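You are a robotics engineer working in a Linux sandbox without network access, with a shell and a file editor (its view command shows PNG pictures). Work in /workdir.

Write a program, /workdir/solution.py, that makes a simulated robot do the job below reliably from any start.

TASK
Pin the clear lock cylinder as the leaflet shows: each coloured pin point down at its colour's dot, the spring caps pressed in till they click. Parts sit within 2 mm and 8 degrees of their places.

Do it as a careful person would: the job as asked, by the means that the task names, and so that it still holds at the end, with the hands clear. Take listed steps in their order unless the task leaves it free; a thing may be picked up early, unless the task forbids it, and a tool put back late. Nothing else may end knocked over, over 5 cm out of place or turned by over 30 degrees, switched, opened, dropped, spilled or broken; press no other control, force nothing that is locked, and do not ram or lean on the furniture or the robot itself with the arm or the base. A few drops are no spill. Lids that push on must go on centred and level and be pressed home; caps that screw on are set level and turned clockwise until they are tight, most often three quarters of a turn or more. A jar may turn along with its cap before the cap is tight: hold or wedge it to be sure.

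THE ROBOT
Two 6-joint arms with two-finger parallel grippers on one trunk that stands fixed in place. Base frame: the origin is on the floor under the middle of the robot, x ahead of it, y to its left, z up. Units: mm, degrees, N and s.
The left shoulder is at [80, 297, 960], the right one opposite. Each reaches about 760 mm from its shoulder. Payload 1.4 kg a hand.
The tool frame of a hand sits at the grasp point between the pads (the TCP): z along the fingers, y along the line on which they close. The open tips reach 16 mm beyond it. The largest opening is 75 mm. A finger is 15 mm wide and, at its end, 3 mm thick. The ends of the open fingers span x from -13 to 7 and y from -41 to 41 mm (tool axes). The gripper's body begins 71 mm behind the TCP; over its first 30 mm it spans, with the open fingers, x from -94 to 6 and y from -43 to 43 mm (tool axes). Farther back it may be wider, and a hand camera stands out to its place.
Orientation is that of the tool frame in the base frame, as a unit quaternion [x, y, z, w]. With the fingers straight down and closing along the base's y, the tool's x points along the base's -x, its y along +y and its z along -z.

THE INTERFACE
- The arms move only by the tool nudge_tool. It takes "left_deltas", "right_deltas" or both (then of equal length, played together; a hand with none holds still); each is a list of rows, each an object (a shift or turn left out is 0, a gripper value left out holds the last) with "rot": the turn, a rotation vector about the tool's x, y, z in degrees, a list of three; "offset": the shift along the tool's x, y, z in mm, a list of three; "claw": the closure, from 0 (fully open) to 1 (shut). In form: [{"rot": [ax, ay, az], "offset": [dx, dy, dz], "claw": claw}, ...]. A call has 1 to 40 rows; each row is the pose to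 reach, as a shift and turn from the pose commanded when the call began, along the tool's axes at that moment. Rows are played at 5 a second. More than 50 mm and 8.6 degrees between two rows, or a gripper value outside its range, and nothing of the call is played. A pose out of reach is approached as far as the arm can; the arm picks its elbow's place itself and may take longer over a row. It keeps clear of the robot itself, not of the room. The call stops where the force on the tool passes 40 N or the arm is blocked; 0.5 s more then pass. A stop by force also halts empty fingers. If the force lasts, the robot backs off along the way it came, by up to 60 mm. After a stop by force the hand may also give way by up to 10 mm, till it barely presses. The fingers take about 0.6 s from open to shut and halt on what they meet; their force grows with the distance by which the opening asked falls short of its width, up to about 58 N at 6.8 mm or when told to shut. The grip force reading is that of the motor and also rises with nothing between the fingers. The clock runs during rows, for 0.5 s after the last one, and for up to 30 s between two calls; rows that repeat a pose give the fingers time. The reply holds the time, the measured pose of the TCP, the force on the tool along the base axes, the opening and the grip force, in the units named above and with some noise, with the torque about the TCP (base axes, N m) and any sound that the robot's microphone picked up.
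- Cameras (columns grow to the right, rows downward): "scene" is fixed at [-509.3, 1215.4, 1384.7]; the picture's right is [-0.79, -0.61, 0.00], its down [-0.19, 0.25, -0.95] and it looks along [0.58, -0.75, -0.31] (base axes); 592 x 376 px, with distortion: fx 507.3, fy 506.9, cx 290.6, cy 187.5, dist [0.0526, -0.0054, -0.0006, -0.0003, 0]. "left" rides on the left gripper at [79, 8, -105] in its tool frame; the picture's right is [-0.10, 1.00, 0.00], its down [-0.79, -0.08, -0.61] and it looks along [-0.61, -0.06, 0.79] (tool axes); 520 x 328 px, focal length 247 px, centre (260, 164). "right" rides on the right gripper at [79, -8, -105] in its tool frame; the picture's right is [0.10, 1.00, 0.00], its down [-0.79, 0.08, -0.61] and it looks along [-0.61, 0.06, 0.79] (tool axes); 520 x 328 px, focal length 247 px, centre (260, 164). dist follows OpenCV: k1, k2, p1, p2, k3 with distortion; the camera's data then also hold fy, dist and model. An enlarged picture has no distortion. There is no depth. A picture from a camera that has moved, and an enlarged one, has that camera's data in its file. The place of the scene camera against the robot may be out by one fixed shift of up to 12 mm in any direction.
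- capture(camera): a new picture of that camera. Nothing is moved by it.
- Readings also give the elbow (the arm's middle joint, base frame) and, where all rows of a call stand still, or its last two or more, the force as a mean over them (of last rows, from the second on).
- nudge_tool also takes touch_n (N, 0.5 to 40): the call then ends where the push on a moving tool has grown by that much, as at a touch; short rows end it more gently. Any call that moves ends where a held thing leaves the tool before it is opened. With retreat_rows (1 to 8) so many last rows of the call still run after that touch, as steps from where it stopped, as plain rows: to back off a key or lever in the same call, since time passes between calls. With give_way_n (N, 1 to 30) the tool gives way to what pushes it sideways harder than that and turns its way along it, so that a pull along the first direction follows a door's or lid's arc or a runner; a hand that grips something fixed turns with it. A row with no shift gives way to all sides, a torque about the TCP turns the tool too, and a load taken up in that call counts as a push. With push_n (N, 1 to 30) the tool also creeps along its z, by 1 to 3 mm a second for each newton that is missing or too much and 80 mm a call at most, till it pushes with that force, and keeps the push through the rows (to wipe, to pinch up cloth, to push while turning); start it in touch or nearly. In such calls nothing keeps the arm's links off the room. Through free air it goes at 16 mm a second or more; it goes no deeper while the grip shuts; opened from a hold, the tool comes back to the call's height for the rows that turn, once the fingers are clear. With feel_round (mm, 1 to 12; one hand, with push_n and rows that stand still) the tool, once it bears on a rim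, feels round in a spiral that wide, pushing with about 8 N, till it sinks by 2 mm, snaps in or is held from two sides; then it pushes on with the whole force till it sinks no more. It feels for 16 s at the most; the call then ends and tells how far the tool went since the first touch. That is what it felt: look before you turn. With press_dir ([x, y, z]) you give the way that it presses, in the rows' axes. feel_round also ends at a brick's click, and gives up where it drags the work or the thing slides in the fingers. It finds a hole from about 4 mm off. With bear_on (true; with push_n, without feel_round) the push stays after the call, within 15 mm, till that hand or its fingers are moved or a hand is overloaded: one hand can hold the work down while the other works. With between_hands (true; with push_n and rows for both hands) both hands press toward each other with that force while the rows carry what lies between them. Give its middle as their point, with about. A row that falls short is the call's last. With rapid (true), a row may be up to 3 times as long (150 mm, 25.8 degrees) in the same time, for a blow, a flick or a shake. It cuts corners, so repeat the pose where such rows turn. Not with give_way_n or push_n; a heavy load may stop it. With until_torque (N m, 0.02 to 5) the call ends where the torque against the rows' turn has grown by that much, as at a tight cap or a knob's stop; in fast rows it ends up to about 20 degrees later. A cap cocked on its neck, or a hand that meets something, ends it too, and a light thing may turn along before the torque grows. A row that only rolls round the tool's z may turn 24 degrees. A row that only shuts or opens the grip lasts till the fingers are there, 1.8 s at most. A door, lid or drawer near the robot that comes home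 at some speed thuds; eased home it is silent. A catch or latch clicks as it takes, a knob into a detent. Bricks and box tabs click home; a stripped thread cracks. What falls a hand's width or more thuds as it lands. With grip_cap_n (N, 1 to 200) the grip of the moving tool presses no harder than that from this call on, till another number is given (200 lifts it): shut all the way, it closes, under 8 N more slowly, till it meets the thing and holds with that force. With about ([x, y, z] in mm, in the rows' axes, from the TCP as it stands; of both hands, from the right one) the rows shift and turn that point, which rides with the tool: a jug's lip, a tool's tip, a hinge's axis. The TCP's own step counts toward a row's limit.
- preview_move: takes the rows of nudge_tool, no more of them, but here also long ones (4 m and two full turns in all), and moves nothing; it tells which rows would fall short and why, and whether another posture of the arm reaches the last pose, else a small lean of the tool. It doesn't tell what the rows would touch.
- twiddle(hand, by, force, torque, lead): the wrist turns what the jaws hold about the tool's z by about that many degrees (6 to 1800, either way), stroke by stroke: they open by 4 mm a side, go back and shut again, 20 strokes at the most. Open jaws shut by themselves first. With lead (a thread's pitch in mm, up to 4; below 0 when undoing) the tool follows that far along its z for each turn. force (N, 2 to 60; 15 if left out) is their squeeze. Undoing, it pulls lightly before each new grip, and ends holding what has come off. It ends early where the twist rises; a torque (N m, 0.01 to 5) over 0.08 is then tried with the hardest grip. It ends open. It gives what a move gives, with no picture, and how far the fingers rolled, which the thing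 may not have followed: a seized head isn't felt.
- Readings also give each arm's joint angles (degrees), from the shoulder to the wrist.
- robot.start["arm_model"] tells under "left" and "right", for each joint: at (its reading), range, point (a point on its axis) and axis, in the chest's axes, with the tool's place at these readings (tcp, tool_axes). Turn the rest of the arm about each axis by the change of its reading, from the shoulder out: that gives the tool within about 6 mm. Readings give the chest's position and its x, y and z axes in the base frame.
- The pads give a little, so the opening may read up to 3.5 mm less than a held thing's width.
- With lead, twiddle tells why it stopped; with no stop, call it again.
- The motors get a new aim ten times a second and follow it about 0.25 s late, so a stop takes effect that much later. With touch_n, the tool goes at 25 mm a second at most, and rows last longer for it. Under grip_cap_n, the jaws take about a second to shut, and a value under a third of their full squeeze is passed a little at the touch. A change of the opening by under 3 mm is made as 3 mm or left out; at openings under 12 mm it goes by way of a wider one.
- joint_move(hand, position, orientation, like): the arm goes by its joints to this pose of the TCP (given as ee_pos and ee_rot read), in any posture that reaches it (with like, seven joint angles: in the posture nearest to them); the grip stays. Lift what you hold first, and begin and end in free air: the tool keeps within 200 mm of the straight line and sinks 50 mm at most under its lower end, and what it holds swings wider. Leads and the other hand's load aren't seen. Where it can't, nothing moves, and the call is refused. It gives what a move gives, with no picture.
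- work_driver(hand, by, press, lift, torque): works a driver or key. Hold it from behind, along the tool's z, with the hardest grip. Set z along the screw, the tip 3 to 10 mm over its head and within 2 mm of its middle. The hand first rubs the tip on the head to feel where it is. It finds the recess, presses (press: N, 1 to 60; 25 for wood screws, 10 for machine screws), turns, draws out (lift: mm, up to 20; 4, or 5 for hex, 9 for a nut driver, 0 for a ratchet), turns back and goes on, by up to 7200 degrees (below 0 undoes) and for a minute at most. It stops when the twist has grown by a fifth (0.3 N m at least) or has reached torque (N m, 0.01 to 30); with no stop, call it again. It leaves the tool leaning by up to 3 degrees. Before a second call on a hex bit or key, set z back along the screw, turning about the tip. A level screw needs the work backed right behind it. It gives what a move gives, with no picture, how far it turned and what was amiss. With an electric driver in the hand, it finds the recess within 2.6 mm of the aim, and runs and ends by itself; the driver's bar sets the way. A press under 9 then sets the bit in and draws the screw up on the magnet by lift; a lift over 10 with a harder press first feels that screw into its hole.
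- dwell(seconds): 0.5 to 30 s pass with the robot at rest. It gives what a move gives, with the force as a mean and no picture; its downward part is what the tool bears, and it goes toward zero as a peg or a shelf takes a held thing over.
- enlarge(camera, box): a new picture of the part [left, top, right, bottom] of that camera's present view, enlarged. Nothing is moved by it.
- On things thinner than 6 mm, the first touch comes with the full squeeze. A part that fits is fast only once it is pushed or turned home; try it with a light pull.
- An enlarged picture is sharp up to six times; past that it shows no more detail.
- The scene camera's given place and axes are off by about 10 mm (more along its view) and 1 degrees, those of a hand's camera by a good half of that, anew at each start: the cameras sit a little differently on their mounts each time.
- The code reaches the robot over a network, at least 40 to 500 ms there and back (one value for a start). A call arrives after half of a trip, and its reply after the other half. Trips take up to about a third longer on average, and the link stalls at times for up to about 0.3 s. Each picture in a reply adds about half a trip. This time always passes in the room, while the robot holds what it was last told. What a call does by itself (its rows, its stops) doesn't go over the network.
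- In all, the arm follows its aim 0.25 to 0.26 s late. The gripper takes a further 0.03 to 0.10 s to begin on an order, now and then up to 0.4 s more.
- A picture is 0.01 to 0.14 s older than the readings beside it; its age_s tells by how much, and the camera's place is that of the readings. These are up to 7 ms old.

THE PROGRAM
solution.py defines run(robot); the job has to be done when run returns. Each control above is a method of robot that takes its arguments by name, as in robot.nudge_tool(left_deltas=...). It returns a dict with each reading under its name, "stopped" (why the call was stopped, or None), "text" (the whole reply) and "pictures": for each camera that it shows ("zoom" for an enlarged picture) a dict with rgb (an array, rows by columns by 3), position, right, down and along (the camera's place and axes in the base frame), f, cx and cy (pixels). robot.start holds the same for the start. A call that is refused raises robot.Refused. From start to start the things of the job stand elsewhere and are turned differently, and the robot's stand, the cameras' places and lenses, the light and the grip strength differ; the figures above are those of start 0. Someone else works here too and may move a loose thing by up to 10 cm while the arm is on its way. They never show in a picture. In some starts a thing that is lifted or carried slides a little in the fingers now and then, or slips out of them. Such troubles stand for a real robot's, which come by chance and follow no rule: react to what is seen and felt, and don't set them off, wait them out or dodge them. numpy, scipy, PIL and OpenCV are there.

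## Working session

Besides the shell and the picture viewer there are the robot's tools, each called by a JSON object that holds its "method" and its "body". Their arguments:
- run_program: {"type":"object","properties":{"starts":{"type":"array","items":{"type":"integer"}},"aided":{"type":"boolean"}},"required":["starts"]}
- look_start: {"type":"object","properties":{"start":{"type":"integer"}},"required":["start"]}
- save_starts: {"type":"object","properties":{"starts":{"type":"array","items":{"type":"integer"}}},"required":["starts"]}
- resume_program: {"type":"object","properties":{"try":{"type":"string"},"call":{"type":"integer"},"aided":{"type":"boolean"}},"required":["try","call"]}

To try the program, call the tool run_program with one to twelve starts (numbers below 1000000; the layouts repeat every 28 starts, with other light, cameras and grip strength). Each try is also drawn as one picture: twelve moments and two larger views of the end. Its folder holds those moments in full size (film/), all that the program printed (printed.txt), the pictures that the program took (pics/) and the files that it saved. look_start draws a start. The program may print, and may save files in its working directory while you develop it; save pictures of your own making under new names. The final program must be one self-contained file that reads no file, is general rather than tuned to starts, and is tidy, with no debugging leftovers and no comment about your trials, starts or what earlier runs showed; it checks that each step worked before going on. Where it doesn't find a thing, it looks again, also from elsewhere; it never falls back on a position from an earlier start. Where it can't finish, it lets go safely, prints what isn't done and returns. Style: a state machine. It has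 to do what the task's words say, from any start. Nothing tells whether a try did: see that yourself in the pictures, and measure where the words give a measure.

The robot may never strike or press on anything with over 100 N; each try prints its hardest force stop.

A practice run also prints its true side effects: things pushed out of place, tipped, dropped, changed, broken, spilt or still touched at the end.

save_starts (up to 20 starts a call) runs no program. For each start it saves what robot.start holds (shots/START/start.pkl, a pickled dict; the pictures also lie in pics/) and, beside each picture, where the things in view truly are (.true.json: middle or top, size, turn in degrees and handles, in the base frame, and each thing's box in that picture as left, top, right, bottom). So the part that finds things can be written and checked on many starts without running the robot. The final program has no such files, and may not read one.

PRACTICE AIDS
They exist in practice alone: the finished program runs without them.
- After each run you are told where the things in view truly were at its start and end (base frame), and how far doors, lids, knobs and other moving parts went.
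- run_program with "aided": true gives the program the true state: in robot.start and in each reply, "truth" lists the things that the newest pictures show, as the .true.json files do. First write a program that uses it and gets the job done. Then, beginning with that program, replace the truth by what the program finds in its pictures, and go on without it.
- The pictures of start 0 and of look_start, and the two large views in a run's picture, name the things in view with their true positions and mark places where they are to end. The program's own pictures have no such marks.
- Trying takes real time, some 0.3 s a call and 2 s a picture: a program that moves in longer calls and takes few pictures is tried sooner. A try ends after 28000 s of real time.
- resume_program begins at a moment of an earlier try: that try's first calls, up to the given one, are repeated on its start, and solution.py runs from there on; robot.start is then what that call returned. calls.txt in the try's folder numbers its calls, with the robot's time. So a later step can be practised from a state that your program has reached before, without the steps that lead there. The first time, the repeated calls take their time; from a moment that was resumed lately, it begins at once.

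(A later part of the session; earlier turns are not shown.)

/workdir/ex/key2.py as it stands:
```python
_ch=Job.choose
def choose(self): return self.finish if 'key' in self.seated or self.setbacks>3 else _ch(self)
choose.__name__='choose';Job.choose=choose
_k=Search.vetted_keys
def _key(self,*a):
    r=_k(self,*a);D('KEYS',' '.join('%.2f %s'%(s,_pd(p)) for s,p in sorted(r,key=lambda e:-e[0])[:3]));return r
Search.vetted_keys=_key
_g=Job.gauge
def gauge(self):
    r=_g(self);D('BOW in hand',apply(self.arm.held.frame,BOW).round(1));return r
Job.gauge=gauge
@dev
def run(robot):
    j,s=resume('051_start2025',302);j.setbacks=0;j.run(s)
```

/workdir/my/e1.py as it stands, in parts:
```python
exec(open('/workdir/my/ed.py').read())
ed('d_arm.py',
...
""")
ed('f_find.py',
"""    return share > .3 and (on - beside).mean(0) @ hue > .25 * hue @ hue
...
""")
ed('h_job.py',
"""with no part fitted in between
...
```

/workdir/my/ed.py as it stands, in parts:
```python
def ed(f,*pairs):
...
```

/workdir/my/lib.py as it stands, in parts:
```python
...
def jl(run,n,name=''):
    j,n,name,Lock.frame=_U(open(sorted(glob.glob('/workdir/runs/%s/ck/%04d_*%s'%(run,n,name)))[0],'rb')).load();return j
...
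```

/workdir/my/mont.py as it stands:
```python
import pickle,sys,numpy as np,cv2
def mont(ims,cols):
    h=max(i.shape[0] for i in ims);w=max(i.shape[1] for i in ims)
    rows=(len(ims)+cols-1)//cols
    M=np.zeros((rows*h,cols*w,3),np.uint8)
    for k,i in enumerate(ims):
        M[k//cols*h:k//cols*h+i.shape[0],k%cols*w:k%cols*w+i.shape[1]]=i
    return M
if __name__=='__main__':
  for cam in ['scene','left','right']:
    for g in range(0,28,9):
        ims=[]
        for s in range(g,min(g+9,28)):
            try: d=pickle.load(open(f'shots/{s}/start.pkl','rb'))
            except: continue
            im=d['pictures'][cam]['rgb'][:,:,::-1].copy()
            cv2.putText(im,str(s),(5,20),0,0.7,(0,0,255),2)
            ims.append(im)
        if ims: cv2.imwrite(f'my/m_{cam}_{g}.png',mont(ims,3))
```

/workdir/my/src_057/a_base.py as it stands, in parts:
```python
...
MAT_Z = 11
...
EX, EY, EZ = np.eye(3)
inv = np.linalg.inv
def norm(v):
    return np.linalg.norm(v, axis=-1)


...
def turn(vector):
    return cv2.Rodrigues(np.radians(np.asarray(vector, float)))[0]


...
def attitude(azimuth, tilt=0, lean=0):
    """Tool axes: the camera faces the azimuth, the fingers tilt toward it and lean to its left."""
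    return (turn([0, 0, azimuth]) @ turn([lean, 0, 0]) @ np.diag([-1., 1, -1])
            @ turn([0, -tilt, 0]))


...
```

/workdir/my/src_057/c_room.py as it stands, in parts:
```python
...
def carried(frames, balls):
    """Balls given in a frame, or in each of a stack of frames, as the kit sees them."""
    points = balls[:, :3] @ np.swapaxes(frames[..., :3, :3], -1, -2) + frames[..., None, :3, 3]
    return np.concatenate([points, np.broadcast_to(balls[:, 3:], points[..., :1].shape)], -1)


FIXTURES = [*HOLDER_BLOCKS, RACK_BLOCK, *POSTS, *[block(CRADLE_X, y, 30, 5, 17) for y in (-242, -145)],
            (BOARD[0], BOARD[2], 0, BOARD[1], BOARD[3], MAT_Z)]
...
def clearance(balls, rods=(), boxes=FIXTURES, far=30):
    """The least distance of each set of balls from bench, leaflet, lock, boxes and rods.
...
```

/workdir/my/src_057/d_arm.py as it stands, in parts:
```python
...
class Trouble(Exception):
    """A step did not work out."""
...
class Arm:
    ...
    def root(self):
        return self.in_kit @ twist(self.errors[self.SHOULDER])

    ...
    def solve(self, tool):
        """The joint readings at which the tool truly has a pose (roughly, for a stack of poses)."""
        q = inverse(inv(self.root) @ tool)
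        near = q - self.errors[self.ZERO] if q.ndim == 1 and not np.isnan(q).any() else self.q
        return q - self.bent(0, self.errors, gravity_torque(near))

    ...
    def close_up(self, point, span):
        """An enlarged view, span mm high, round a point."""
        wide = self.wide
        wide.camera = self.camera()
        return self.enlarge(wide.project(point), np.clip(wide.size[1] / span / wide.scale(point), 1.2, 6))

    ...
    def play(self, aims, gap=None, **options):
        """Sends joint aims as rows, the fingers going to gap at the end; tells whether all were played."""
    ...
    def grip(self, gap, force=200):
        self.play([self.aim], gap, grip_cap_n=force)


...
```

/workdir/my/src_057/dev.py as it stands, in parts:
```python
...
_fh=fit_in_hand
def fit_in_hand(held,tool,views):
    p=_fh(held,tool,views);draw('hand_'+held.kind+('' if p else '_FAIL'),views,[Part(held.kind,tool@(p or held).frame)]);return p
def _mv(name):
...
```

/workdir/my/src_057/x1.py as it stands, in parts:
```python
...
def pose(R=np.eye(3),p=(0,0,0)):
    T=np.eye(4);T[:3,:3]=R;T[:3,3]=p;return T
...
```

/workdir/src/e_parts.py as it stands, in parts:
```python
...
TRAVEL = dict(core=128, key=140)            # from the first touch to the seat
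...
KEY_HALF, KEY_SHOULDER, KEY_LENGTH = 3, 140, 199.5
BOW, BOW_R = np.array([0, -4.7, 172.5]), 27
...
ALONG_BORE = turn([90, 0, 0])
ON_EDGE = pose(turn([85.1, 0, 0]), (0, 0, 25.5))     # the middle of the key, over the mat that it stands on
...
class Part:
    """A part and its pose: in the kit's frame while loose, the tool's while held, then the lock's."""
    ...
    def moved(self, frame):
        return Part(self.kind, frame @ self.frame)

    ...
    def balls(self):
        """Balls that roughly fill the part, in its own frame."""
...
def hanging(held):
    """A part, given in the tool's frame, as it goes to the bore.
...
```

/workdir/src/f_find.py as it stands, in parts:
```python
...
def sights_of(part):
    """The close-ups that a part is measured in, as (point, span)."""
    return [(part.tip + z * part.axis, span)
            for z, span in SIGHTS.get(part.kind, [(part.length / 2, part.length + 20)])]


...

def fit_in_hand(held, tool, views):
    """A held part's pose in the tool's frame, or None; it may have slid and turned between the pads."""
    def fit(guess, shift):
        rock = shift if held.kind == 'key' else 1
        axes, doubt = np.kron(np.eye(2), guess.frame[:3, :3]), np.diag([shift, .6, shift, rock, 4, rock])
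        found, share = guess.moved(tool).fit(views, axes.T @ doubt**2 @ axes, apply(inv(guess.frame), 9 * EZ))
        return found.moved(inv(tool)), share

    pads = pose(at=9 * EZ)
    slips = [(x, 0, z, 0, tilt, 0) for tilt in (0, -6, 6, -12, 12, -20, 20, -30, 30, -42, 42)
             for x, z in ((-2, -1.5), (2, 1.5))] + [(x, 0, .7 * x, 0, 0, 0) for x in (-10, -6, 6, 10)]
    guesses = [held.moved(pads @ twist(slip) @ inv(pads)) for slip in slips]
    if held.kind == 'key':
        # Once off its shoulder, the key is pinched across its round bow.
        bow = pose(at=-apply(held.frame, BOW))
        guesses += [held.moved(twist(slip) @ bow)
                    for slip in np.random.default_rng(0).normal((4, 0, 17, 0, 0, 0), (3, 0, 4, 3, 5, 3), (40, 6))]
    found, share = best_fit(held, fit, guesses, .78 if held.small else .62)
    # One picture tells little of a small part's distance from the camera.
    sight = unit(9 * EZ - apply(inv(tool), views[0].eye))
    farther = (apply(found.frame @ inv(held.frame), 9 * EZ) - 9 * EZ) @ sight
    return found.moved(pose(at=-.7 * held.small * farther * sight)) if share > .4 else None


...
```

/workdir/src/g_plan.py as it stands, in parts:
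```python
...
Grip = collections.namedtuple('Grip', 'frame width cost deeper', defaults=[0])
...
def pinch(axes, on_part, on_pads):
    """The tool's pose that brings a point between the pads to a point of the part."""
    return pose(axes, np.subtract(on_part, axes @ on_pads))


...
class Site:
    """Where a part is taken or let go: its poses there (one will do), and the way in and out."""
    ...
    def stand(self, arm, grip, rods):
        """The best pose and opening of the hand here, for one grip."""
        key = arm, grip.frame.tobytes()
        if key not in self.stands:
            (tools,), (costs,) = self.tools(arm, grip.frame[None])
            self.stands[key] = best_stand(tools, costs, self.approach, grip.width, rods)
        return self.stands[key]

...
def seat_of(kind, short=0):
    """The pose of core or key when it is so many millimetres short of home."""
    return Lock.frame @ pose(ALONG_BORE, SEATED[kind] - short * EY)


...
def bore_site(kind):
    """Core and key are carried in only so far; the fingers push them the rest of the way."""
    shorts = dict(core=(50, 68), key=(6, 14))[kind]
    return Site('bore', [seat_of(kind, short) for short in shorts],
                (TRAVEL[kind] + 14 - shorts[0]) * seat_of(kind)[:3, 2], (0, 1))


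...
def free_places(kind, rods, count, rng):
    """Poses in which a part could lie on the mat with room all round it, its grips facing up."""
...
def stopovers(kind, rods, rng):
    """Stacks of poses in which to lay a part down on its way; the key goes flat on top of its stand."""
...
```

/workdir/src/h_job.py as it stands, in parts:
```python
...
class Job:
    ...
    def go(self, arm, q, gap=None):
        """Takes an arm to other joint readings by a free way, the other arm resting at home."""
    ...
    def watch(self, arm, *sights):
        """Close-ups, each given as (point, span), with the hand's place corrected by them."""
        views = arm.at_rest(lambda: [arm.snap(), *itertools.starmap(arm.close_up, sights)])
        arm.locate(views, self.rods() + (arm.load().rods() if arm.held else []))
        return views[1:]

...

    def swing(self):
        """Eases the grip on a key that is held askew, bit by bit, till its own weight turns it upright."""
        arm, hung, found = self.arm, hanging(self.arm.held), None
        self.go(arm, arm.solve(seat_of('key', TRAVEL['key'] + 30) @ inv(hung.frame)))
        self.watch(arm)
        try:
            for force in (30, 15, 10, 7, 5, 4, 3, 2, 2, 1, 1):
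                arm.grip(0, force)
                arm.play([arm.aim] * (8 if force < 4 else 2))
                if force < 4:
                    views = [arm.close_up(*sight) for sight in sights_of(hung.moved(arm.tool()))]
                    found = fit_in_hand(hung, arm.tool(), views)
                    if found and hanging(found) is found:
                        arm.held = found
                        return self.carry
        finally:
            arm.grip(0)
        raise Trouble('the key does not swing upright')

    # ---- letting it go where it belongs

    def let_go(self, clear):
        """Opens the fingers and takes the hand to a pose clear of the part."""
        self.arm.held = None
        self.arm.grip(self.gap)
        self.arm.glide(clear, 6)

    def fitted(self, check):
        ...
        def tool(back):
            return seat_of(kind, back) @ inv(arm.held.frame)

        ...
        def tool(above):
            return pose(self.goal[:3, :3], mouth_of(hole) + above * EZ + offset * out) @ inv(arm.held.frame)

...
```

View /workdir/my/a.png

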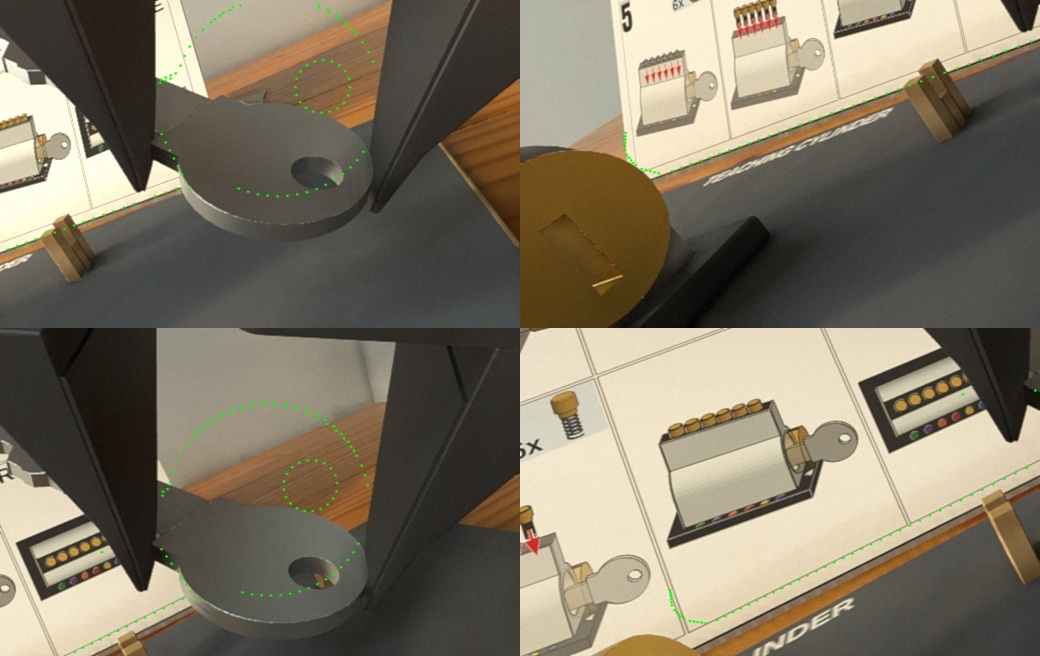

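```bash
cd /workdir; cat > /tmp/e.py <<'EOF'
exec(open('/workdir/my/ed.py').read())
ed('h_job.py', ('    def swing(self):','    # ---- letting it go'), '''    def swing(self):
        """Eases the grip on a key that is held askew, bit by bit, till its own weight turns it upright."""
        arm, hung = self.arm, hanging(self.arm.held)
        self.go(arm, arm.solve(seat_of('key', TRAVEL['key'] + 30) @ inv(hung.frame)))
        self.watch(arm)
        try:
            for force in (30, 15, 10, 7, 3, 2, 1, 1):
                arm.grip(0, force)
                arm.play([arm.aim] * (8 if force < 4 else 2))
                if force < 4:
                    views = [arm.close_up(*sight) for sight in sights_of(hung.moved(arm.tool()))]
                    fits = (fit_in_hand(guess, arm.tool(), views, .56) for guess in (arm.held, hung))
                    arm.held = next(filter(None, fits), arm.held)
                    if hanging(arm.held) is arm.held:
                        return self.carry
        finally:
            arm.grip(0)
        raise Trouble('the key does not swing upright')

''')
ed('f_find.py','def fit_in_hand(held, tool, views):','def fit_in_hand(held, tool, views, least=.4):','farther * sight)) if share > .4 else None','farther * sight)) if share > least else None')
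ed('dev.py','def fit_in_hand(held,tool,views):\n    p=_fh(held,tool,views)','def fit_in_hand(held,tool,views,*a):\n    p=_fh(held,tool,views,*a)')
EOF
python3 /tmp/e.py; my/b.sh ex/key2.py
```

```text
(no output)
```

{"method": "resume_program", "body": {"try": "051_start2025", "call": 302}}

```text
start 2025: the program ran to its end; ended at 862 s after 192 calls; force stops 0; side effects: none; picture: runs/059_start2025/film.png
truly, at the start (base frame, mm): cylinder core middle [395.0, -204.0, 780.0], turned -90.0 degrees; giant key middle [582.0, -181.0, 780.0], turned -90.0 degrees; green key pin middle [411.0, 199.0, 763.0], turned 64.0 degrees; driver pin middle [533.0, 346.0, 750.0], turned 56.0 degrees; purple key pin middle [476.0, 163.0, 768.0], turned 41.0 degrees; driver pin middle [498.0, 250.0, 761.0], turned -150.0 degrees; orange key pin middle [472.0, 352.0, 754.0], turned -44.0 degrees; driver pin middle [506.0, 193.0, 761.0], turned 167.0 degrees; red key pin middle [380.0, 387.0, 750.0], turned 137.0 degrees; driver pin middle [563.0, 318.0, 761.0], turned 37.0 degrees; yellow key pin middle [341.0, 260.0, 762.0], turned -176.0 degrees; driver pin middle [583.0, 240.0, 761.0], turned -90.0 degrees; blue key pin middle [468.0, 222.0, 766.0], turned 74.0 degrees; driver pin middle [623.0, 204.0, 761.0], turned 177.0 degrees; spring cap middle [330.0, 122.0, 754.0], turned -178.0 degrees; spring cap middle [343.0, 93.0, 757.0], turned 139.0 degrees
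truly, at the end (base frame, mm): cylinder core middle [495.0, 31.0, 798.0], turned -90.0 degrees; giant key middle [498.0, -188.0, 754.0], turned -105.0 degrees; driver pin middle [533.0, 346.0, 750.0], turned 56.0 degrees; driver pin middle [498.0, 250.0, 761.0], turned -150.0 degrees; orange key pin middle [472.0, 352.0, 754.0], turned -44.0 degrees; red key pin middle [380.0, 387.0, 750.0], turned 137.0 degrees; driver pin middle [563.0, 318.0, 761.0], turned 37.0 degrees; driver pin middle [583.0, 240.0, 761.0], turned -90.0 degrees; driver pin middle [623.0, 204.0, 761.0], turned 177.0 degrees
```

```bash
cd /workdir; grep -v '  loc\|LOOSE' runs/059*/out.txt | cut -c1-170 | head -120
```

```text
#302 RESUMED 051_start2025 survey
#302 == survey t=0
#303     grip pad [  75.8 -245.1   95.1] F [0.0, -0.1, 0.0] gap 0.0
#318 leaflet (array([182.,  24.]), np.float64(-4.0))
#318 KEYS 0.50 key(109.8,-175.3,13.4 [ 11.6 -90.5  12. ]) 0.34 key(27.8,-294.4,26.1 [-28.9  18.9  89.2])
#318 KEYS 0.07 key(127.0,-56.1,32.2 [ -1.9 -13.6   5.6]) 0.07 key(131.8,-85.3,36.4 [-6.6 -2.9 -2.4]) 0.07 key(128.0,-52.4,30.1 [-5.9  5.1 -2.1])
#318 SELECT {'key': 1} 0.37 key49
#318 == rescue t=601
#318 == choose t=601
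#318 PLAN key(109.8,-175.3,13.4 [ 11.6 -90.5  12. ]) right mat None cost 23.8 10 2.04 w 63.68 73.68 z [-0.93 -0.33  0.17] [ 8. 65. 52. 36. -8. 19.]
#318 == approach t=601
#322   fit 0.79 (0.79 1) key(110.8,-175.4,12.7 [ 12.4 -89.6  11.9]) d [ 0.9 -0.1 -0.6] [ 0.5 -0.7 -0.7]
#322 == grasp t=617
#323     glide pad [ 135.8 -240.1   47.9] miss [ 2.1 -0.2  4.6  0.3 -0.3 -0. ] F [-6.3, -0.1, 0.1] gap 73.2
#325     trim pad [ 137.7 -240.8   52.9] miss [ 0.2  0.5 -0.4  0.4  0.1  0.3] F [-1.8, -0.2, -0.2] gap 73.2
#326     glide pad [ 136.7 -240.5   16.6] miss [ 1.2  0.4 -0.1  0.2 -0.2 -0.1] F [-1.6, 0.2, 0.3] gap 73.2
#327     trim pad [ 137.7 -240.2   16.5] miss [0.2 0.1 0.  0.2 0.1 0.1] F [-0.6, 0.6, 3.2] gap 73.2
#328     glide pad [ 137.4 -240.    15.7] miss [ 0.5 -0.1 -2.2  0.2 -0.  -0. ] F [-3.7, -0.4, 2.4] gap 73.2
#329     grip pad [ 137.8 -241.3   15.4] F [-5.4, -0.1, 2.6] gap 61.8
#330     glide tip [ 84.5 -79.5  57.8] [ 12.6 -89.7  11.7] F [0.4, 0.2, -2.8] gap 61.8
#330 == carry t=634
#334   fit 0.89 (0.89 1) key(37.8,58.1,0.9 [ 17.4 109.  -26.3]) d [-0.   0.6  0.8] [-0.7  0.1  0.6]
#334 BOW in hand [ 3.5 -4.7 14.8]
#334 == lay_down t=636
#335     glide tip [ 77.5 -87.7  48. ] [ -0.1 -90.4  -0.4] F [-0.6, 0.3, 0.8] gap 61.8
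#336     trim tip [ 75.3 -87.8  46.1] [  0.2 -90.3  -0. ] F [2.6, -0.1, 0.3] gap 61.8
#337     glide tip [ 74.5 -88.3  41.9] [ -0.1 -89.8  -0.1] F [-3.3, -0.3, -1.4] gap 61.8
#338     grip pad [  83.8 -257.6   46. ] F [-3.5, -1.0, 0.9] gap 73.8
#339     glide pad [  80.7 -258.    86. ] miss [ 2.4  0.7  4.7  0.1 -0.3  0.1] F [0.6, 0.3, -1.6] gap 73.8
#339 == choose t=649
#339 PLAN key(75.0,-187.7,43.0 [  0. -90.   0.]) right bore None cost 11.29 8 0.14 w 63.68 73.68 z [-0.97 -0.21 -0.11] [  5.  56.  62.  43.   5. -21.]
#339 == approach t=649
#343   fit 0.91 (0.91 1) key(73.9,-186.5,41.8 [  0.2 -90.7  -0.1]) d [-1.1  1.3 -1.2] [ 0.  -0.2  0.7]
#343 == grasp t=653
#344     glide pad [  74.7 -255.6   37.7] miss [ 2.3  1.   1.4  0.3 -0.4  0.2] F [-1.0, 0.5, 1.0] gap 73.8
#347     trim pad [  76.9 -254.5   38.3] miss [ 0.1 -0.2  0.8 -0.1 -0.1 -0.2] F [-3.5, -0.1, 0.7] gap 73.8
#348     grip pad [  78.3 -254.1   38.7] F [-0.1, 0.4, 0.9] gap 61.8
#349     glide tip [ 73.4 -86.6  84.5] [ -0.  -90.7  -0.3] F [1.0, 0.3, -2.0] gap 61.8
#349 == carry t=667
#349 == swing t=667
#352     grip tip [  68.4 -117.7  145.1] [  0.2 -94.  -49.6] F [1.3, 0.1, -1.8] gap 61.9
#354     grip tip [  68.6 -118.   145.7] [  0.2 -94.  -49.6] F [0.8, 0.7, -1.8] gap 62.1
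#356     grip tip [  68.9 -118.   146.2] [  0.2 -94.1 -49.6] F [1.6, 0.3, -1.4] gap 62.3
#358     grip tip [  68.8 -118.   146.2] [  0.2 -94.1 -49.6] F [1.3, 1.4, -2.2] gap 62.5
#360     grip tip [  68.8 -118.2  146.4] [  0.2 -94.2 -49.6] F [1.0, -0.3, -1.6] gap 62.5
#363   fit 0.84 (0.84 1) key(-34.6,61.4,16.3 [-20.7 103.3  25.8]) d [-5.6 -0.2  0.3] [-0.9 -0.  -1.9]
#364     grip tip [  75.  -120.2  148.6] [  0.3 -92.  -50.1] F [0.6, 0.2, -1.3] gap 62.5
#367   fit 0.84 (0.84 1) key(-34.8,61.4,16.6 [-20.7 103.2  25.8]) d [-0.2  0.   0.3] [ 0.  -0.   0.1]
#368     grip tip [  75.1 -120.4  148.6] [  0.3 -92.1 -50.2] F [0.9, 0.5, -1.3] gap 62.5
#371   fit 0.85 (0.85 1) key(-34.7,61.5,16.6 [-20.7 103.2  25.7]) d [ 0.   0.1 -0. ] [ 0.1 -0.  -0. ]
#372     grip tip [  75.4 -120.3  150. ] [  0.5 -91.8 -50.7] F [1.8, 0.2, -0.5] gap 62.5
#375   fit 0.85 (0.85 1) key(-34.9,61.3,17.0 [-20.6 103.4  26.1]) d [-0.2 -0.2  0.4] [-0.2  0.3 -0.2]
#376     grip tip [  76.3 -120.6  149.7] [  0.1 -91.7 -50.6] F [1.5, 0.0, -1.0] gap 61.8
Setback: the key does not swing upright
#376 == recover t=706
#376 == carry t=706
#376 == swing t=706
#379     grip tip [  70.7 -119.7  149.2] [  1.5 -91.8 -50.4] F [-0.4, 0.4, 0.3] gap 61.9
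#381     grip tip [  70.8 -119.8  148.9] [  1.5 -91.8 -50.4] F [0.0, 0.3, 0.1] gap 62.1
#383     grip tip [  70.8 -120.   148.6] [  1.5 -91.7 -50.4] F [0.0, 0.6, 0.4] gap 62.3
#385     grip tip [  70.8 -120.   148.5] [  1.5 -91.7 -50.4] F [0.6, 0.6, -0.5] gap 62.5
#387     grip tip [  70.6 -119.9  148.2] [  1.5 -91.7 -50.4] F [-0.5, -0.1, 0.4] gap 62.5
#390   fit 0.86 (0.86 1) key(-35.0,61.2,17.3 [-20.6 103.5  26.3]) d [-0.1 -0.1  0.3] [-0.1  0.2 -0.1]
#391     grip tip [  71.  -120.   147.3] [  1.2 -91.5 -50.4] F [-0.1, 0.8, -0.4] gap 62.5
#394   fit 0.87 (0.87 1) key(-35.0,61.3,17.3 [-20.5 103.5  26.3]) d [0.1 0.  0. ] [ 0.1  0.  -0. ]
#395     grip tip [  70.6 -119.7  147. ] [  1.3 -91.5 -50.3] F [0.3, 0.8, 0.3] gap 62.5
#398   fit 0.85 (0.85 1) key(-34.9,61.3,17.3 [-20.6 103.7  26.3]) d [ 0.1 -0.  -0. ] [-0.   0.1 -0.2]
#399     grip tip [  70.4 -120.3  146.9] [  1.3 -91.3 -50.3] F [0.8, 0.1, -0.5] gap 62.5
#402   fit 0.85 (0.85 1) key(-34.9,61.3,17.4 [-20.5 103.8  26.4]) d [-0.  -0.   0.1] [-0.1  0.1 -0.1]
#403     grip tip [  70.5 -120.3  146.2] [  1.3 -91.1 -50.2] F [-0.8, -0.3, -0.5] gap 61.8
Setback: the key does not swing upright
#403 == recover t=740
#403 == carry t=740
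#403 == swing t=740
#406     grip tip [  71.1 -120.6  145.5] [  0.7 -90.7 -50.2] F [0.9, -0.6, -1.7] gap 61.9
#408     grip tip [  71.1 -120.2  145.6] [  0.8 -90.7 -50.1] F [0.2, -0.6, -2.5] gap 62.1
#410     grip tip [  71.7 -120.5  146.2] [  0.7 -90.8 -50.3] F [0.8, -0.2, -0.4] gap 62.3
#412     grip tip [  71.5 -120.6  146. ] [  0.7 -90.7 -50.3] F [0.0, 0.1, -0.9] gap 62.5
#414     grip tip [  71.5 -120.4  146.3] [  0.7 -90.7 -50.3] F [0.1, 0.1, -1.9] gap 62.5
#417   fit 0.87 (0.87 1) key(-34.7,61.4,17.2 [-20.5 104.   26.1]) d [ 0.3  0.2 -0.2] [ 0.3 -0.1 -0.1]
#418     grip tip [  71.3 -120.1  147.2] [  1.1 -90.8 -50.1] F [1.1, 0.3, -1.1] gap 62.5
#421   fit 0.85 (0.85 1) key(-34.7,61.4,17.3 [-20.4 103.9  26.1]) d [-0.   0.   0.2] [0.  0.1 0.1]
#422     grip tip [  71.5 -119.9  146.9] [  0.9 -90.9 -50. ] F [-1.8, 1.2, -1.5] gap 62.5
#425   fit 0.85 (0.85 1) key(-34.5,61.5,17.1 [-20.4 104.1  26. ]) d [ 0.2  0.1 -0.2] [ 0.1 -0.  -0.2]
#426     grip tip [  72.2 -120.6  147.4] [  0.9 -90.9 -50.1] F [-0.3, -1.2, -2.5] gap 62.5
#429   fit 0.87 (0.87 1) key(-34.7,61.4,17.5 [-20.4 104.2  26.3]) d [-0.2 -0.2  0.4] [-0.2  0.2 -0. ]
#430     grip tip [  73.4 -121.1  147.3] [  0.6 -90.8 -50.2] F [0.7, 0.2, -1.0] gap 61.8
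Setback: the key does not swing upright
#430 == recover t=775
#430 == carry t=775
#430 == swing t=775
#433     grip tip [  73.1 -119.2  149.1] [  1.3 -91.3 -50.1] F [0.9, 0.0, 0.9] gap 61.9
#435     grip tip [  72.9 -119.   148.8] [  1.3 -91.2 -50.1] F [-0.1, -0.4, -0.5] gap 62.1
#437     grip tip [  72.6 -118.7  148.4] [  1.4 -91.2 -50. ] F [-0.5, -0.3, 0.7] gap 62.3
#439     grip tip [  72.2 -118.3  148.1] [  1.4 -91.2 -50. ] F [-0.9, 0.3, -0.1] gap 62.5
#441     grip tip [  72.1 -118.3  148. ] [  1.4 -91.1 -50. ] F [-0.4, 0.4, 0.4] gap 62.5
#444   fit 0.83 (0.83 1) key(-34.7,61.3,17.7 [-20.3 104.5  26.6]) d [ 0.  -0.1  0.2] [-0.1  0.2 -0.3]
#445     grip tip [  71.6 -117.2  147.6] [  1.5 -90.8 -49.7] F [-0.1, 0.0, 0.6] gap 62.5
#448   fit 0.85 (0.85 1) key(-34.6,61.4,17.6 [-20.3 104.5  26.3]) d [ 0.1  0.2 -0.2] [ 0.2 -0.1  0. ]
#449     grip tip [  70.3 -116.9  147.1] [  1.7 -90.8 -49.6] F [0.3, -0.8, 0.3] gap 62.5
#452   fit 0.86 (0.86 1) key(-34.6,61.4,17.6 [-20.3 104.6  26.3]) d [ 0. -0.  0.] [-0.   0.1 -0.1]
#453     grip tip [  69.5 -116.3  146.5] [  1.9 -90.6 -49.4] F [-1.8, -0.1, 0.3] gap 62.5
#456   fit 0.84 (0.84 1) key(-34.7,61.3,17.9 [-20.3 104.7  26.6]) d [-0.1 -0.1  0.3] [-0.2  0.2 -0.1]
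#457     grip tip [  69.9 -116.3  146. ] [  1.7 -90.4 -49.4] F [-0.4, -0.8, -0.2] gap 61.8
Setback: the key does not swing upright
#457 == recover t=808
#457 == carry t=808
#457 == swing t=808
#460     grip tip [  70.1 -117.2  143.6] [  0.8 -89.9 -49.5] F [-0.8, -0.4, -1.6] gap 61.9
#462     grip tip [  70.7 -117.7  143.5] [  0.7 -90.  -49.4] F [0.3, -0.1, -1.8] gap 62.1
#464     grip tip [  71.2 -117.8  143.8] [  0.6 -90.  -49.6] F [0.5, 0.6, -1.6] gap 62.3
#466     grip tip [  70.5 -117.9  143.4] [  0.5 -89.7 -49.5] F [0.0, 0.8, -1.7] gap 62.5
#468     grip tip [  70.7 -117.9  143.5] [  0.5 -89.7 -49.5] F [-0.2, 0.2, -1.9] gap 62.5
#471   fit 0.88 (0.88 1) key(-34.4,61.5,17.6 [-20.2 104.9  26.3]) d [ 0.2  0.2 -0.2] [ 0.3 -0.1 -0.1]
#472     grip tip [  70.  -117.7  144.2] [  0.8 -89.8 -49.4] F [0.7, -0.8, -1.1] gap 62.5
#475   fit 0.86 (0.86 1) key(-34.4,61.5,17.7 [-20.2 105.   26.4]) d [-0.  -0.   0.1] [-0.1  0.1 -0.1]
#476     grip tip [  70.6 -117.9  144.6] [  0.8 -89.7 -49.5] F [1.8, -0.5, -1.4] gap 62.5
#479   fit 0.87 (0.87 1) key(-34.4,61.5,17.8 [-20.2 105.1  26.4]) d [0.  0.  0.1] [ 0.   0.1 -0.1]
#480     grip tip [  70.8 -117.9  144.9] [  0.8 -89.7 -49.5] F [1.3, 0.1, -1.5] gap 62.5
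#483   fit 0.86 (0.86 1) key(-34.3,61.6,17.7 [-20.1 105.1  26.2]) d [ 0.1  0.1 -0.1] [ 0.2 -0.  -0. ]
```

```bash
cd /workdir; export OMP_NUM_THREADS=1 OPENBLAS_NUM_THREADS=1; cat > my/kf8.py <<'EOF'
exec(open('/workdir/my/lib.py').read())
j=jl('051_start2025',448,'choose')
for a in j.arms: a.shunned=[]
rods=j.rods();rng=np.random.default_rng(0)
shoulder = np.array([0, 12.3, KEY_SHOULDER])
def G(slant,tilt,pad):
    axes = ALONG_BORE.T @ attitude(0, tilt, slant)
    beyond = (norm(shoulder - BOW) - BOW_R) * (abs(abs(slant) - 90) > 45)
    middle = BOW - beyond / 2 * np.sign(axes[2, 1]) * axes[:, 1]
    return Grip(pinch(axes, middle, pad), 2 * BOW_R + beyond, 0)
T=list(range(-180,180,10))
def row(name,site,slant,pad):
    out=[]
    for t in T:
        g=G(slant,t,pad);c=min(site.stand(a,g,rods).cost for a in j.arms)
        out.append('  .' if not c<100 else '%3d'%c)
    print('%-22s'%name,''.join(out))
print(' '*22,''.join('%3d'%(t//10) for t in T))
edge=np.array([pose(turn(yaw*EZ),(x,y,MAT_Z))@ON_EDGE@pose(at=-KEY_LENGTH/2*EZ) for x,y,yaw in [(x,y,yaw) for x in (-30,0,30) for y in (-190,-150) for yaw in range(-40,41,10)]+[(x,y,yaw) for x in (-30,0,30) for y in (-190,-150) for yaw in range(140,221,10)]])
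flat=free_places('key',rods,1000,rng)
for slant in (27.6,-27.6,152.4,-152.4):
    print('slant',slant)
    row('bore',bore_site('key'),slant,(0,0,9.5))
    for k,f in enumerate(list(stopovers('key',rods,rng))[::2]): row('stand %d'%k,Site('mat',f,45*EZ),slant,(0,0,9.5))
    row('edge',Site('mat',edge,45*EZ),slant,(0,0,9.5))
    row('flat',Site('mat',flat,45*EZ),slant,(3.6,0,15))
EOF
python3 my/kf8.py
```

```text
                       -18-17-16-15-14-13-12-11-10 -9 -8 -7 -6 -5 -4 -3 -2 -1  0  1  2  3  4  5  6  7  8  9 10 11 12 13 14 15 16 17
slant 27.6
bore                     .  .  .  .  .  .  .  .  .  .  .  .  .  .  .  .  .  3  2  2  3  3  3  3 13  .  .  .  .  .  .  .  .  .  .  .
stand 0                  .  .  .  .  .  .  .  .  .  .  .  .  .  .  .  .  .  .  .  .  .  .  .  .  .  .  .  .  1  0  0  0  1  .  .  .
stand 1                  .  .  .  .  .  .  .  .  .  .  0  0  0  0  0  0  .  .  .  .  .  .  .  .  .  .  .  .  .  .  .  .  .  .  .  .
stand 2                  .  .  .  .  .  .  .  .  .  .  .  .  .  .  .  .  .  .  .  .  .  .  .  .  .  .  .  .  .  .  .  .  .  .  .  .
stand 3                  .  .  .  .  .  .  .  .  .  .  .  .  .  .  .  .  .  .  .  .  .  .  .  .  .  .  .  .  .  .  .  .  .  .  .  .
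edge                     .  .  .  .  .  .  .  .  .  .  .  .  .  .  2  1  0  0  0  0  0  0  0  0  0  .  .  .  .  .  .  .  .  .  .  .
flat                     .  .  .  .  .  .  . 25  3  0  0  1  1  2  3  .  .  .  .  .  .  .  .  .  . 24  3  0  0  1  1  2  5  .  .  .
slant -27.6
bore                     .  .  .  .  .  .  .  .  .  .  .  .  .  .  .  .  .  .  .  .  .  .  .  .  .  .  .  .  .  .  .  .  .  .  .  .
stand 0                  .  .  .  .  .  .  .  .  .  .  .  .  .  .  .  .  .  .  .  .  .  .  .  .  .  .  .  .  0  0  1  1  0  1  .  .
stand 1                  .  .  .  .  .  .  .  .  .  .  1  0  0  1  1  .  .  .  .  .  .  .  .  .  .  .  .  .  .  .  .  .  .  .  .  .
stand 2                  .  .  .  .  .  .  .  .  .  .  .  .  .  .  .  .  .  .  .  .  .  .  .  .  .  .  .  .  .  .  .  .  .  .  .  .
stand 3                  .  .  .  .  .  .  .  .  .  .  .  .  .  .  .  .  .  .  .  .  .  .  .  .  .  .  .  .  .  .  .  .  .  .  .  .
edge                     .  .  .  .  .  .  .  .  .  .  .  .  .  .  .  .  .  .  .  .  .  .  .  .  .  .  .  .  .  .  .  .  .  .  .  .
flat                     .  .  .  .  .  .  . 24  3  0  0  1  1  2  4  .  .  .  .  .  .  .  .  .  . 27  3  0  0  1  1  2  3  .  .  .
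slant 152.4
bore                     .  .  .  .  .  .  .  .  .  .  .  .  .  .  .  .  .  .  .  .  .  .  .  .  .  .  .  .  .  .  .  .  .  .  .  .
stand 0                  .  .  .  .  .  .  .  .  .  .  .  .  .  .  .  .  .  .  .  .  .  .  .  .  .  .  .  .  .  .  .  .  .  .  .  .
stand 1                  .  .  .  .  .  .  .  .  .  .  .  .  .  .  .  .  .  .  .  .  .  .  .  .  .  .  .  .  .  .  .  .  .  .  .  .
stand 2                  .  .  .  .  .  .  .  .  .  .  .  .  .  .  .  .  .  .  .  .  .  .  .  .  .  .  .  .  .  1  0  0 13  .  .  .
stand 3                  .  .  .  .  .  .  .  .  .  .  .  .  .  .  .  .  .  .  .  .  .  .  .  .  .  .  .  .  .  .  .  .  .  .  .  .
edge                     .  .  .  .  .  .  .  .  .  .  .  .  .  .  .  .  .  .  .  .  .  .  .  .  .  .  .  .  .  .  .  .  .  .  .  .
flat                     .  .  .  .  .  .  . 24  3  0  0  1  1  2  4  .  .  .  .  .  .  .  .  .  . 25  4  0  0  1  1  2  4  .  .  .
slant -152.4
bore                     .  .  .  .  .  .  .  .  .  .  .  .  .  .  .  .  .  .  .  .  .  .  .  .  .  .  .  .  .  .  .  .  .  .  .  .
stand 0                  .  .  .  .  .  .  .  .  .  .  .  .  .  .  .  .  .  .  .  .  .  .  .  .  .  .  .  .  .  .  .  .  .  .  .  .
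stand 1                  .  .  .  .  .  .  .  .  .  .  .  .  .  .  .  .  .  .  .  .  .  .  .  .  .  .  .  .  .  .  .  .  .  .  .  .
stand 2                  .  .  .  .  .  .  .  .  .  .  .  .  .  .  .  .  .  .  .  .  .  .  .  .  .  .  .  .  .  .  .  .  .  .  .  .
stand 3                  .  .  .  .  .  .  .  .  .  .  .  3  0  0  0  .  .  .  .  .  .  .  .  .  .  .  .  .  .  .  .  .  .  .  .  .
edge                     2  0  0  0  0  0  2  .  .  .  .  .  .  .  .  .  .  .  .  .  .  .  .  .  .  .  .  .  .  .  .  .  4  5 10  .
flat                     .  .  .  .  .  .  . 25  4  0  0  1  1  2  4  .  .  .  .  .  .  .  .  .  . 24  3  0  0  1  1  2  3  .  .  .
```

```bash
cd /workdir; export OMP_NUM_THREADS=1 OPENBLAS_NUM_THREADS=1; cat > my/kf9.py <<'EOF'
exec(open('/workdir/my/kf8.py').read().split("edge=np.array")[0].replace("range(-180,180,10)","range(-60,100,5)").replace("'%3d'%(t//10)","'%3d'%t"))
print([a.root[:3,3] for a in j.arms])
row('bore',bore_site('key'),27.6,(0,0,9.5))
row('bore',bore_site('key'),27.6,(2,0,12))
def over(x,yaw,roll,at): 
    axes=turn(yaw*EZ)@ALONG_BORE@turn(roll*EZ)
    return pinch(axes,(x,-300,14),(0,-6,at))
for roll in (-90,90):
  for x in (-50,-20,20):
    for yaw in (-30,-15,0,15,30):
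        f=over(x,yaw,roll,125)
        if clearance(carried(f,Part('key',f).balls()),rods,FIXTURES[:-1])<5: continue
        for pad in ((0,0,9.5),(2,0,12)):
            row('%d %d %d %s'%(roll,x,yaw,pad[2]),Site('mat',[f],45*EZ),27.6,pad)
for x in (-40,-10,20):
  for y in (-220,-160):
    for yaw in (-30,-15,0,15,30):
        f=pose(turn(yaw*EZ),(x,y,MAT_Z))@ON_EDGE@pose(at=-KEY_LENGTH/2*EZ)
        if clearance(carried(f,Part('key',f).balls()),rods,FIXTURES[:-1])<5: continue
        row('edge %d %d %d'%(x,y,yaw),Site('mat',[f],45*EZ),27.6,(0,0,9.5))
EOF
python3 my/kf9.py
```

```text
                       -60-55-50-45-40-35-30-25-20-15-10 -5  0  5 10 15 20 25 30 35 40 45 50 55 60 65 70 75 80 85 90 95
[array([-457.84,  296.14,  221.26]), array([-420.54, -302.44,  215.8 ])]
bore                     .  .  .  .  .  .  .  .  .  .  3  2  2  2  2  3  3  3  3  3  3  3  3  3 13 40  .  .  .  .  .  .
bore                     .  .  .  .  .  .  .  .  .  .  2  1  1  1  1  1  1  1  1  1  1  1  1  1  6  7  .  .  .  .  .  .
-90 -50 -30 9.5          .  .  .  .  .  .  .  .  .  .  .  .  .  .  .  .  .  .  .  .  .  .  .  2  0  0  0  0  0  0  0  0
-90 -50 -30 12           .  .  .  .  .  .  .  .  .  .  .  .  .  .  .  .  .  .  .  .  .  .  .  3  0  0  0  0  0  0  0  0
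-90 -50 -15 9.5          .  .  .  .  .  .  .  .  .  .  .  .  .  .  .  .  .  .  .  .  .  .  .  .  .  1  0  0  0  0  0  0
-90 -50 -15 12           .  .  .  .  .  .  .  .  .  .  .  .  .  .  .  .  .  .  .  .  .  .  .  .  .  1  0  0  0  0  0  0
-90 -50 0 9.5            .  .  .  .  .  .  .  .  .  .  .  .  .  .  .  .  .  .  .  .  .  .  .  .  .  .  1  0  0  0  0  0
-90 -50 0 12             .  .  .  .  .  .  .  .  .  .  .  .  .  .  .  .  .  .  .  .  .  .  .  .  .  .  1  0  0  0  0  0
-90 -20 -30 9.5          .  .  .  .  .  .  .  .  .  .  .  .  .  .  .  .  .  .  .  .  .  .  .  .  3  0  0  0  0  0  0  0
-90 -20 -30 12           .  .  .  .  .  .  .  .  .  .  .  .  .  .  .  .  .  .  .  .  .  .  .  .  3  0  0  0  0  0  0  0
-90 -20 -15 9.5          .  .  .  .  .  .  .  .  .  .  .  .  .  .  .  .  .  .  .  .  .  .  .  .  .  .  1  0  0  0  0  0
-90 -20 -15 12           .  .  .  .  .  .  .  .  .  .  .  .  .  .  .  .  .  .  .  .  .  .  .  .  .  .  1  0  0  0  0  0
-90 -20 0 9.5            .  .  .  .  .  .  .  .  .  .  .  .  .  .  .  .  .  .  .  .  .  .  .  .  .  .  .  1  0  0  0  0
-90 -20 0 12             .  .  .  .  .  .  .  .  .  .  .  .  .  .  .  .  .  .  .  .  .  .  .  .  .  .  .  1  0  0  0  0
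-90 -20 15 9.5           .  .  .  .  .  .  .  .  .  .  .  .  .  .  .  .  .  .  .  .  .  .  .  .  .  .  .  .  4  5  5  5
-90 -20 15 12            .  .  .  .  .  .  .  .  .  .  .  .  .  .  .  .  .  .  .  .  .  .  .  .  .  .  .  .  1  1  2  2
-90 20 -15 9.5           .  .  .  .  .  .  .  .  .  .  .  .  .  .  .  .  .  .  .  .  .  .  .  .  .  .  .  .  0  0  0  0
-90 20 -15 12            .  .  .  .  .  .  .  .  .  .  .  .  .  .  .  .  .  .  .  .  .  .  .  .  .  .  .  .  0  0  0  0
-90 20 0 9.5             .  .  .  .  .  .  .  .  .  .  .  .  .  .  .  .  .  .  .  .  .  .  .  .  .  .  .  .  .  0  0  0
-90 20 0 12              .  .  .  .  .  .  .  .  .  .  .  .  .  .  .  .  .  .  .  .  .  .  .  .  .  .  .  .  .  0  0  0
-90 20 15 9.5            .  .  .  .  .  .  .  .  .  .  .  .  .  .  .  .  .  .  .  .  .  .  .  .  .  .  .  .  .  8  5  5
-90 20 15 12             .  .  .  .  .  .  .  .  .  .  .  .  .  .  .  .  .  .  .  .  .  .  .  .  .  .  .  .  .  7  2  2
-90 20 30 9.5            .  .  .  .  .  .  .  .  .  .  .  .  .  .  .  .  .  .  .  .  .  .  .  .  .  .  .  .  .  .  .  .
-90 20 30 12             .  .  .  .  .  .  .  .  .  .  .  .  .  .  .  .  .  .  .  .  .  .  .  .  .  .  .  .  .  .  .  .
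90 -50 -30 9.5           .  .  .  .  .  .  .  .  .  .  .  .  .  .  .  .  .  .  .  .  .  .  .  .  .  .  .  .  .  .  .  .
90 -50 -30 12            .  .  .  .  .  .  .  .  .  .  .  .  .  .  .  .  .  .  .  .  .  .  .  .  .  .  .  .  .  .  .  .
90 -50 -15 9.5           4  4  4  4  4  .  .  .  .  .  .  .  .  .  .  .  .  .  .  .  .  .  .  .  .  .  .  .  .  .  .  .
90 -50 -15 12            2  2  3  3  3  .  .  .  .  .  .  .  .  .  .  .  .  .  .  .  .  .  .  .  .  .  .  .  .  .  .  .
90 -50 0 9.5             0  0  1  1  1  .  .  .  .  .  .  .  .  .  .  .  .  .  .  .  .  .  .  .  .  .  .  .  .  .  .  .
90 -50 0 12              0  0  1  1  1  .  .  .  .  .  .  .  .  .  .  .  .  .  .  .  .  .  .  .  .  .  .  .  .  .  .  .
90 -20 -30 9.5           .  .  .  .  .  .  .  .  .  .  .  .  .  .  .  .  .  .  .  .  .  .  .  .  .  .  .  .  .  .  .  .
90 -20 -30 12            .  .  .  .  .  .  .  .  .  .  .  .  .  .  .  .  .  .  .  .  .  .  .  .  .  .  .  .  .  .  .  .
90 -20 -15 9.5           4  4  4  4  4  .  .  .  .  .  .  .  .  .  .  .  .  .  .  .  .  .  .  .  .  .  .  .  .  .  .  .
90 -20 -15 12            2  2  3  3  3  .  .  .  .  .  .  .  .  .  .  .  .  .  .  .  .  .  .  .  .  .  .  .  .  .  .  .
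90 -20 0 9.5             0  0  1  1  1  .  .  .  .  .  .  .  .  .  .  .  .  .  .  .  .  .  .  .  .  .  .  .  .  .  .  .
90 -20 0 12              0  0  1  1  1  .  .  .  .  .  .  .  .  .  .  .  .  .  .  .  .  .  .  .  .  .  .  .  .  .  .  .
90 -20 15 9.5            1  1  1  2  2  .  .  .  .  .  .  .  .  .  .  .  .  .  .  .  .  .  .  .  .  .  .  .  .  .  .  .
90 -20 15 12             1  1  1  2  2  .  .  .  .  .  .  .  .  .  .  .  .  .  .  .  .  .  .  .  .  .  .  .  .  .  .  .
90 20 -15 9.5            4  4  4  4  4  .  .  .  .  .  .  .  .  .  .  .  .  .  .  .  .  .  .  .  .  .  .  .  .  .  .  .
90 20 -15 12             2  2  3  3  3  .  .  .  .  .  .  .  .  .  .  .  .  .  .  .  .  .  .  .  .  .  .  .  .  .  .  .
90 20 0 9.5              0  0  0  1  1  .  .  .  .  .  .  .  .  .  .  .  .  .  .  .  .  .  .  .  .  .  .  .  .  .  .  .
90 20 0 12               0  0  0  1  1  .  .  .  .  .  .  .  .  .  .  .  .  .  .  .  .  .  .  .  .  .  .  .  .  .  .  .
90 20 15 9.5             1  1  1  2  2  .  .  .  .  .  .  .  .  .  .  .  .  .  .  .  .  .  .  .  .  .  .  .  .  .  .  .
90 20 15 12              1  1  1  2  2  .  .  .  .  .  .  .  .  .  .  .  .  .  .  .  .  .  .  .  .  .  .  .  .  .  .  .
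90 20 30 9.5             1  2  2  3  3  .  .  .  .  .  .  .  .  .  .  .  .  .  .  .  .  .  .  .  .  .  .  .  .  .  .  .
90 20 30 12              1  2  2  3  3  .  .  .  .  .  .  .  .  .  .  .  .  .  .  .  .  .  .  .  .  .  .  .  .  .  .  .
edge -40 -220 -30        .  .  .  .  .  5  1  0  0  0  0  0  0  0  0  0  0  0  0  0  0  0  1  3  5  .  .  .  .  .  .  .
edge -40 -220 -15        .  .  .  .  .  .  .  4  0  0  0  0  0  0  0  0  0  0  0  0  0  0  0  0  4  .  .  .  .  .  .  .
edge -40 -220 0          .  .  .  .  .  .  .  .  .  2  0  0  0  0  0  0  0  0  0  0  0  0  0  0  0  .  .  .  .  .  .  .
edge -40 -220 15         .  .  .  .  .  .  .  .  .  .  .  0  0  0  0  0  0  1  1  1  1  1  1  1  1  .  .  .  .  .  .  .
edge -40 -160 -15        .  .  .  .  .  .  .  1  0  0  0  0  0  0  0  0  0  0  0  0  0  0  0  0  2  .  .  .  .  .  .  .
edge -40 -160 0          .  .  .  .  .  .  .  .  .  0  0  0  0  0  0  0  0  0  0  0  0  0  0  0  0  .  .  .  .  .  .  .
edge -40 -160 15         .  .  .  .  .  .  .  .  .  .  3  0  0  0  0  0  0  0  0  0  0  0  0  0  .  .  .  .  .  .  .  .
edge -40 -160 30         .  .  .  .  .  .  .  .  .  .  .  .  1  0  0  0  1  1  1  1  1  1  1  1  .  .  .  .  .  .  .  .
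edge -10 -220 -30        .  .  .  .  .  .  4  0  0  0  0  0  0  0  0  0  0  0  0  0  0  0  0  0  3  .  .  .  .  .  .  .
edge -10 -220 -15        .  .  .  .  .  .  .  .  4  0  0  0  0  0  0  0  0  0  0  0  0  0  0  0 15  .  .  .  .  .  .  .
edge -10 -220 0          .  .  .  .  .  .  .  .  .  .  2  0  0  0  0  0  0  0  0  0  0  0  0  0  .  .  .  .  .  .  .  .
edge -10 -220 15         .  .  .  .  .  .  .  .  .  .  .  .  0  0  0  0  0  1  1  1  1  1  1  1  1  .  .  .  .  .  .  .
edge -10 -220 30         .  .  .  .  .  .  .  .  .  .  .  .  .  .  0  1  1  1  1  1  2  2  2  2  2  .  .  .  .  .  .  .
edge -10 -160 -30        .  .  .  .  .  .  2  2  1  1  1  0  0  1  1  2  4  7 30  .  .  .  .  .  .  .  .  .  .  .  .  .
edge -10 -160 -15        .  .  .  .  .  .  .  .  1  0  0  0  0  0  0  0  0  0  0  0  0  0  0  0 15  .  .  .  .  .  .  .
edge -10 -160 0          .  .  .  .  .  .  .  .  .  .  0  0  0  0  0  0  0  0  0  0  0  0  0  0  .  .  .  .  .  .  .  .
edge -10 -160 15         .  .  .  .  .  .  .  .  .  .  .  4  0  0  0  0  0  0  0  0  0  0  0  .  .  .  .  .  .  .  .  .
edge -10 -160 30         .  .  .  .  .  .  .  .  .  .  .  .  .  2  0  0  1  1  1  1  1  1  1  1  .  .  .  .  .  .  .  .
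edge 20 -220 -30         .  .  .  .  .  .  .  3  0  0  0  0  0  0  0  0  0  0  0  0  0  0  0  0  .  .  .  .  .  .  .  .
edge 20 -220 -15         .  .  .  .  .  .  .  .  .  3  0  0  0  0  0  0  0  0  0  0  0  0  .  .  .  .  .  .  .  .  .  .
edge 20 -220 0           .  .  .  .  .  .  .  .  .  .  .  2  0  0  0  0  0  0  0  0  0  0  0  0  .  .  .  .  .  .  .  .
edge 20 -220 15          .  .  .  .  .  .  .  .  .  .  .  .  .  1  0  0  0  1  1  1  1  1  1  1  1  .  .  .  .  .  .  .
edge 20 -220 30          .  .  .  .  .  .  .  .  .  .  .  .  .  .  .  1  1  1  1  1  1  2  2  2  2  .  .  .  .  .  .  .
edge 20 -160 -30         .  .  .  .  .  .  .  1  1  1  0  0  0  0  0  0  0  0  0  0  0  0  .  .  .  .  .  .  .  .  .  .
edge 20 -160 -15         .  .  .  .  .  .  .  .  .  1  0  0  0  0  0  0  0  0  0  0  0  0  0  0  .  .  .  .  .  .  .  .
edge 20 -160 0           .  .  .  .  .  .  .  .  .  .  .  0  0  0  0  0  0  0  0  0  0  0  .  .  .  .  .  .  .  .  .  .
edge 20 -160 15          .  .  .  .  .  .  .  .  .  .  .  .  .  0  0  0  0  0  0  0  0  0  0  0  .  .  .  .  .  .  .  .
edge 20 -160 30          .  .  .  .  .  .  .  .  .  .  .  .  .  .  .  1  1  1  1  1  1  1  1  1  .  .  .  .  .  .  .  .
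```

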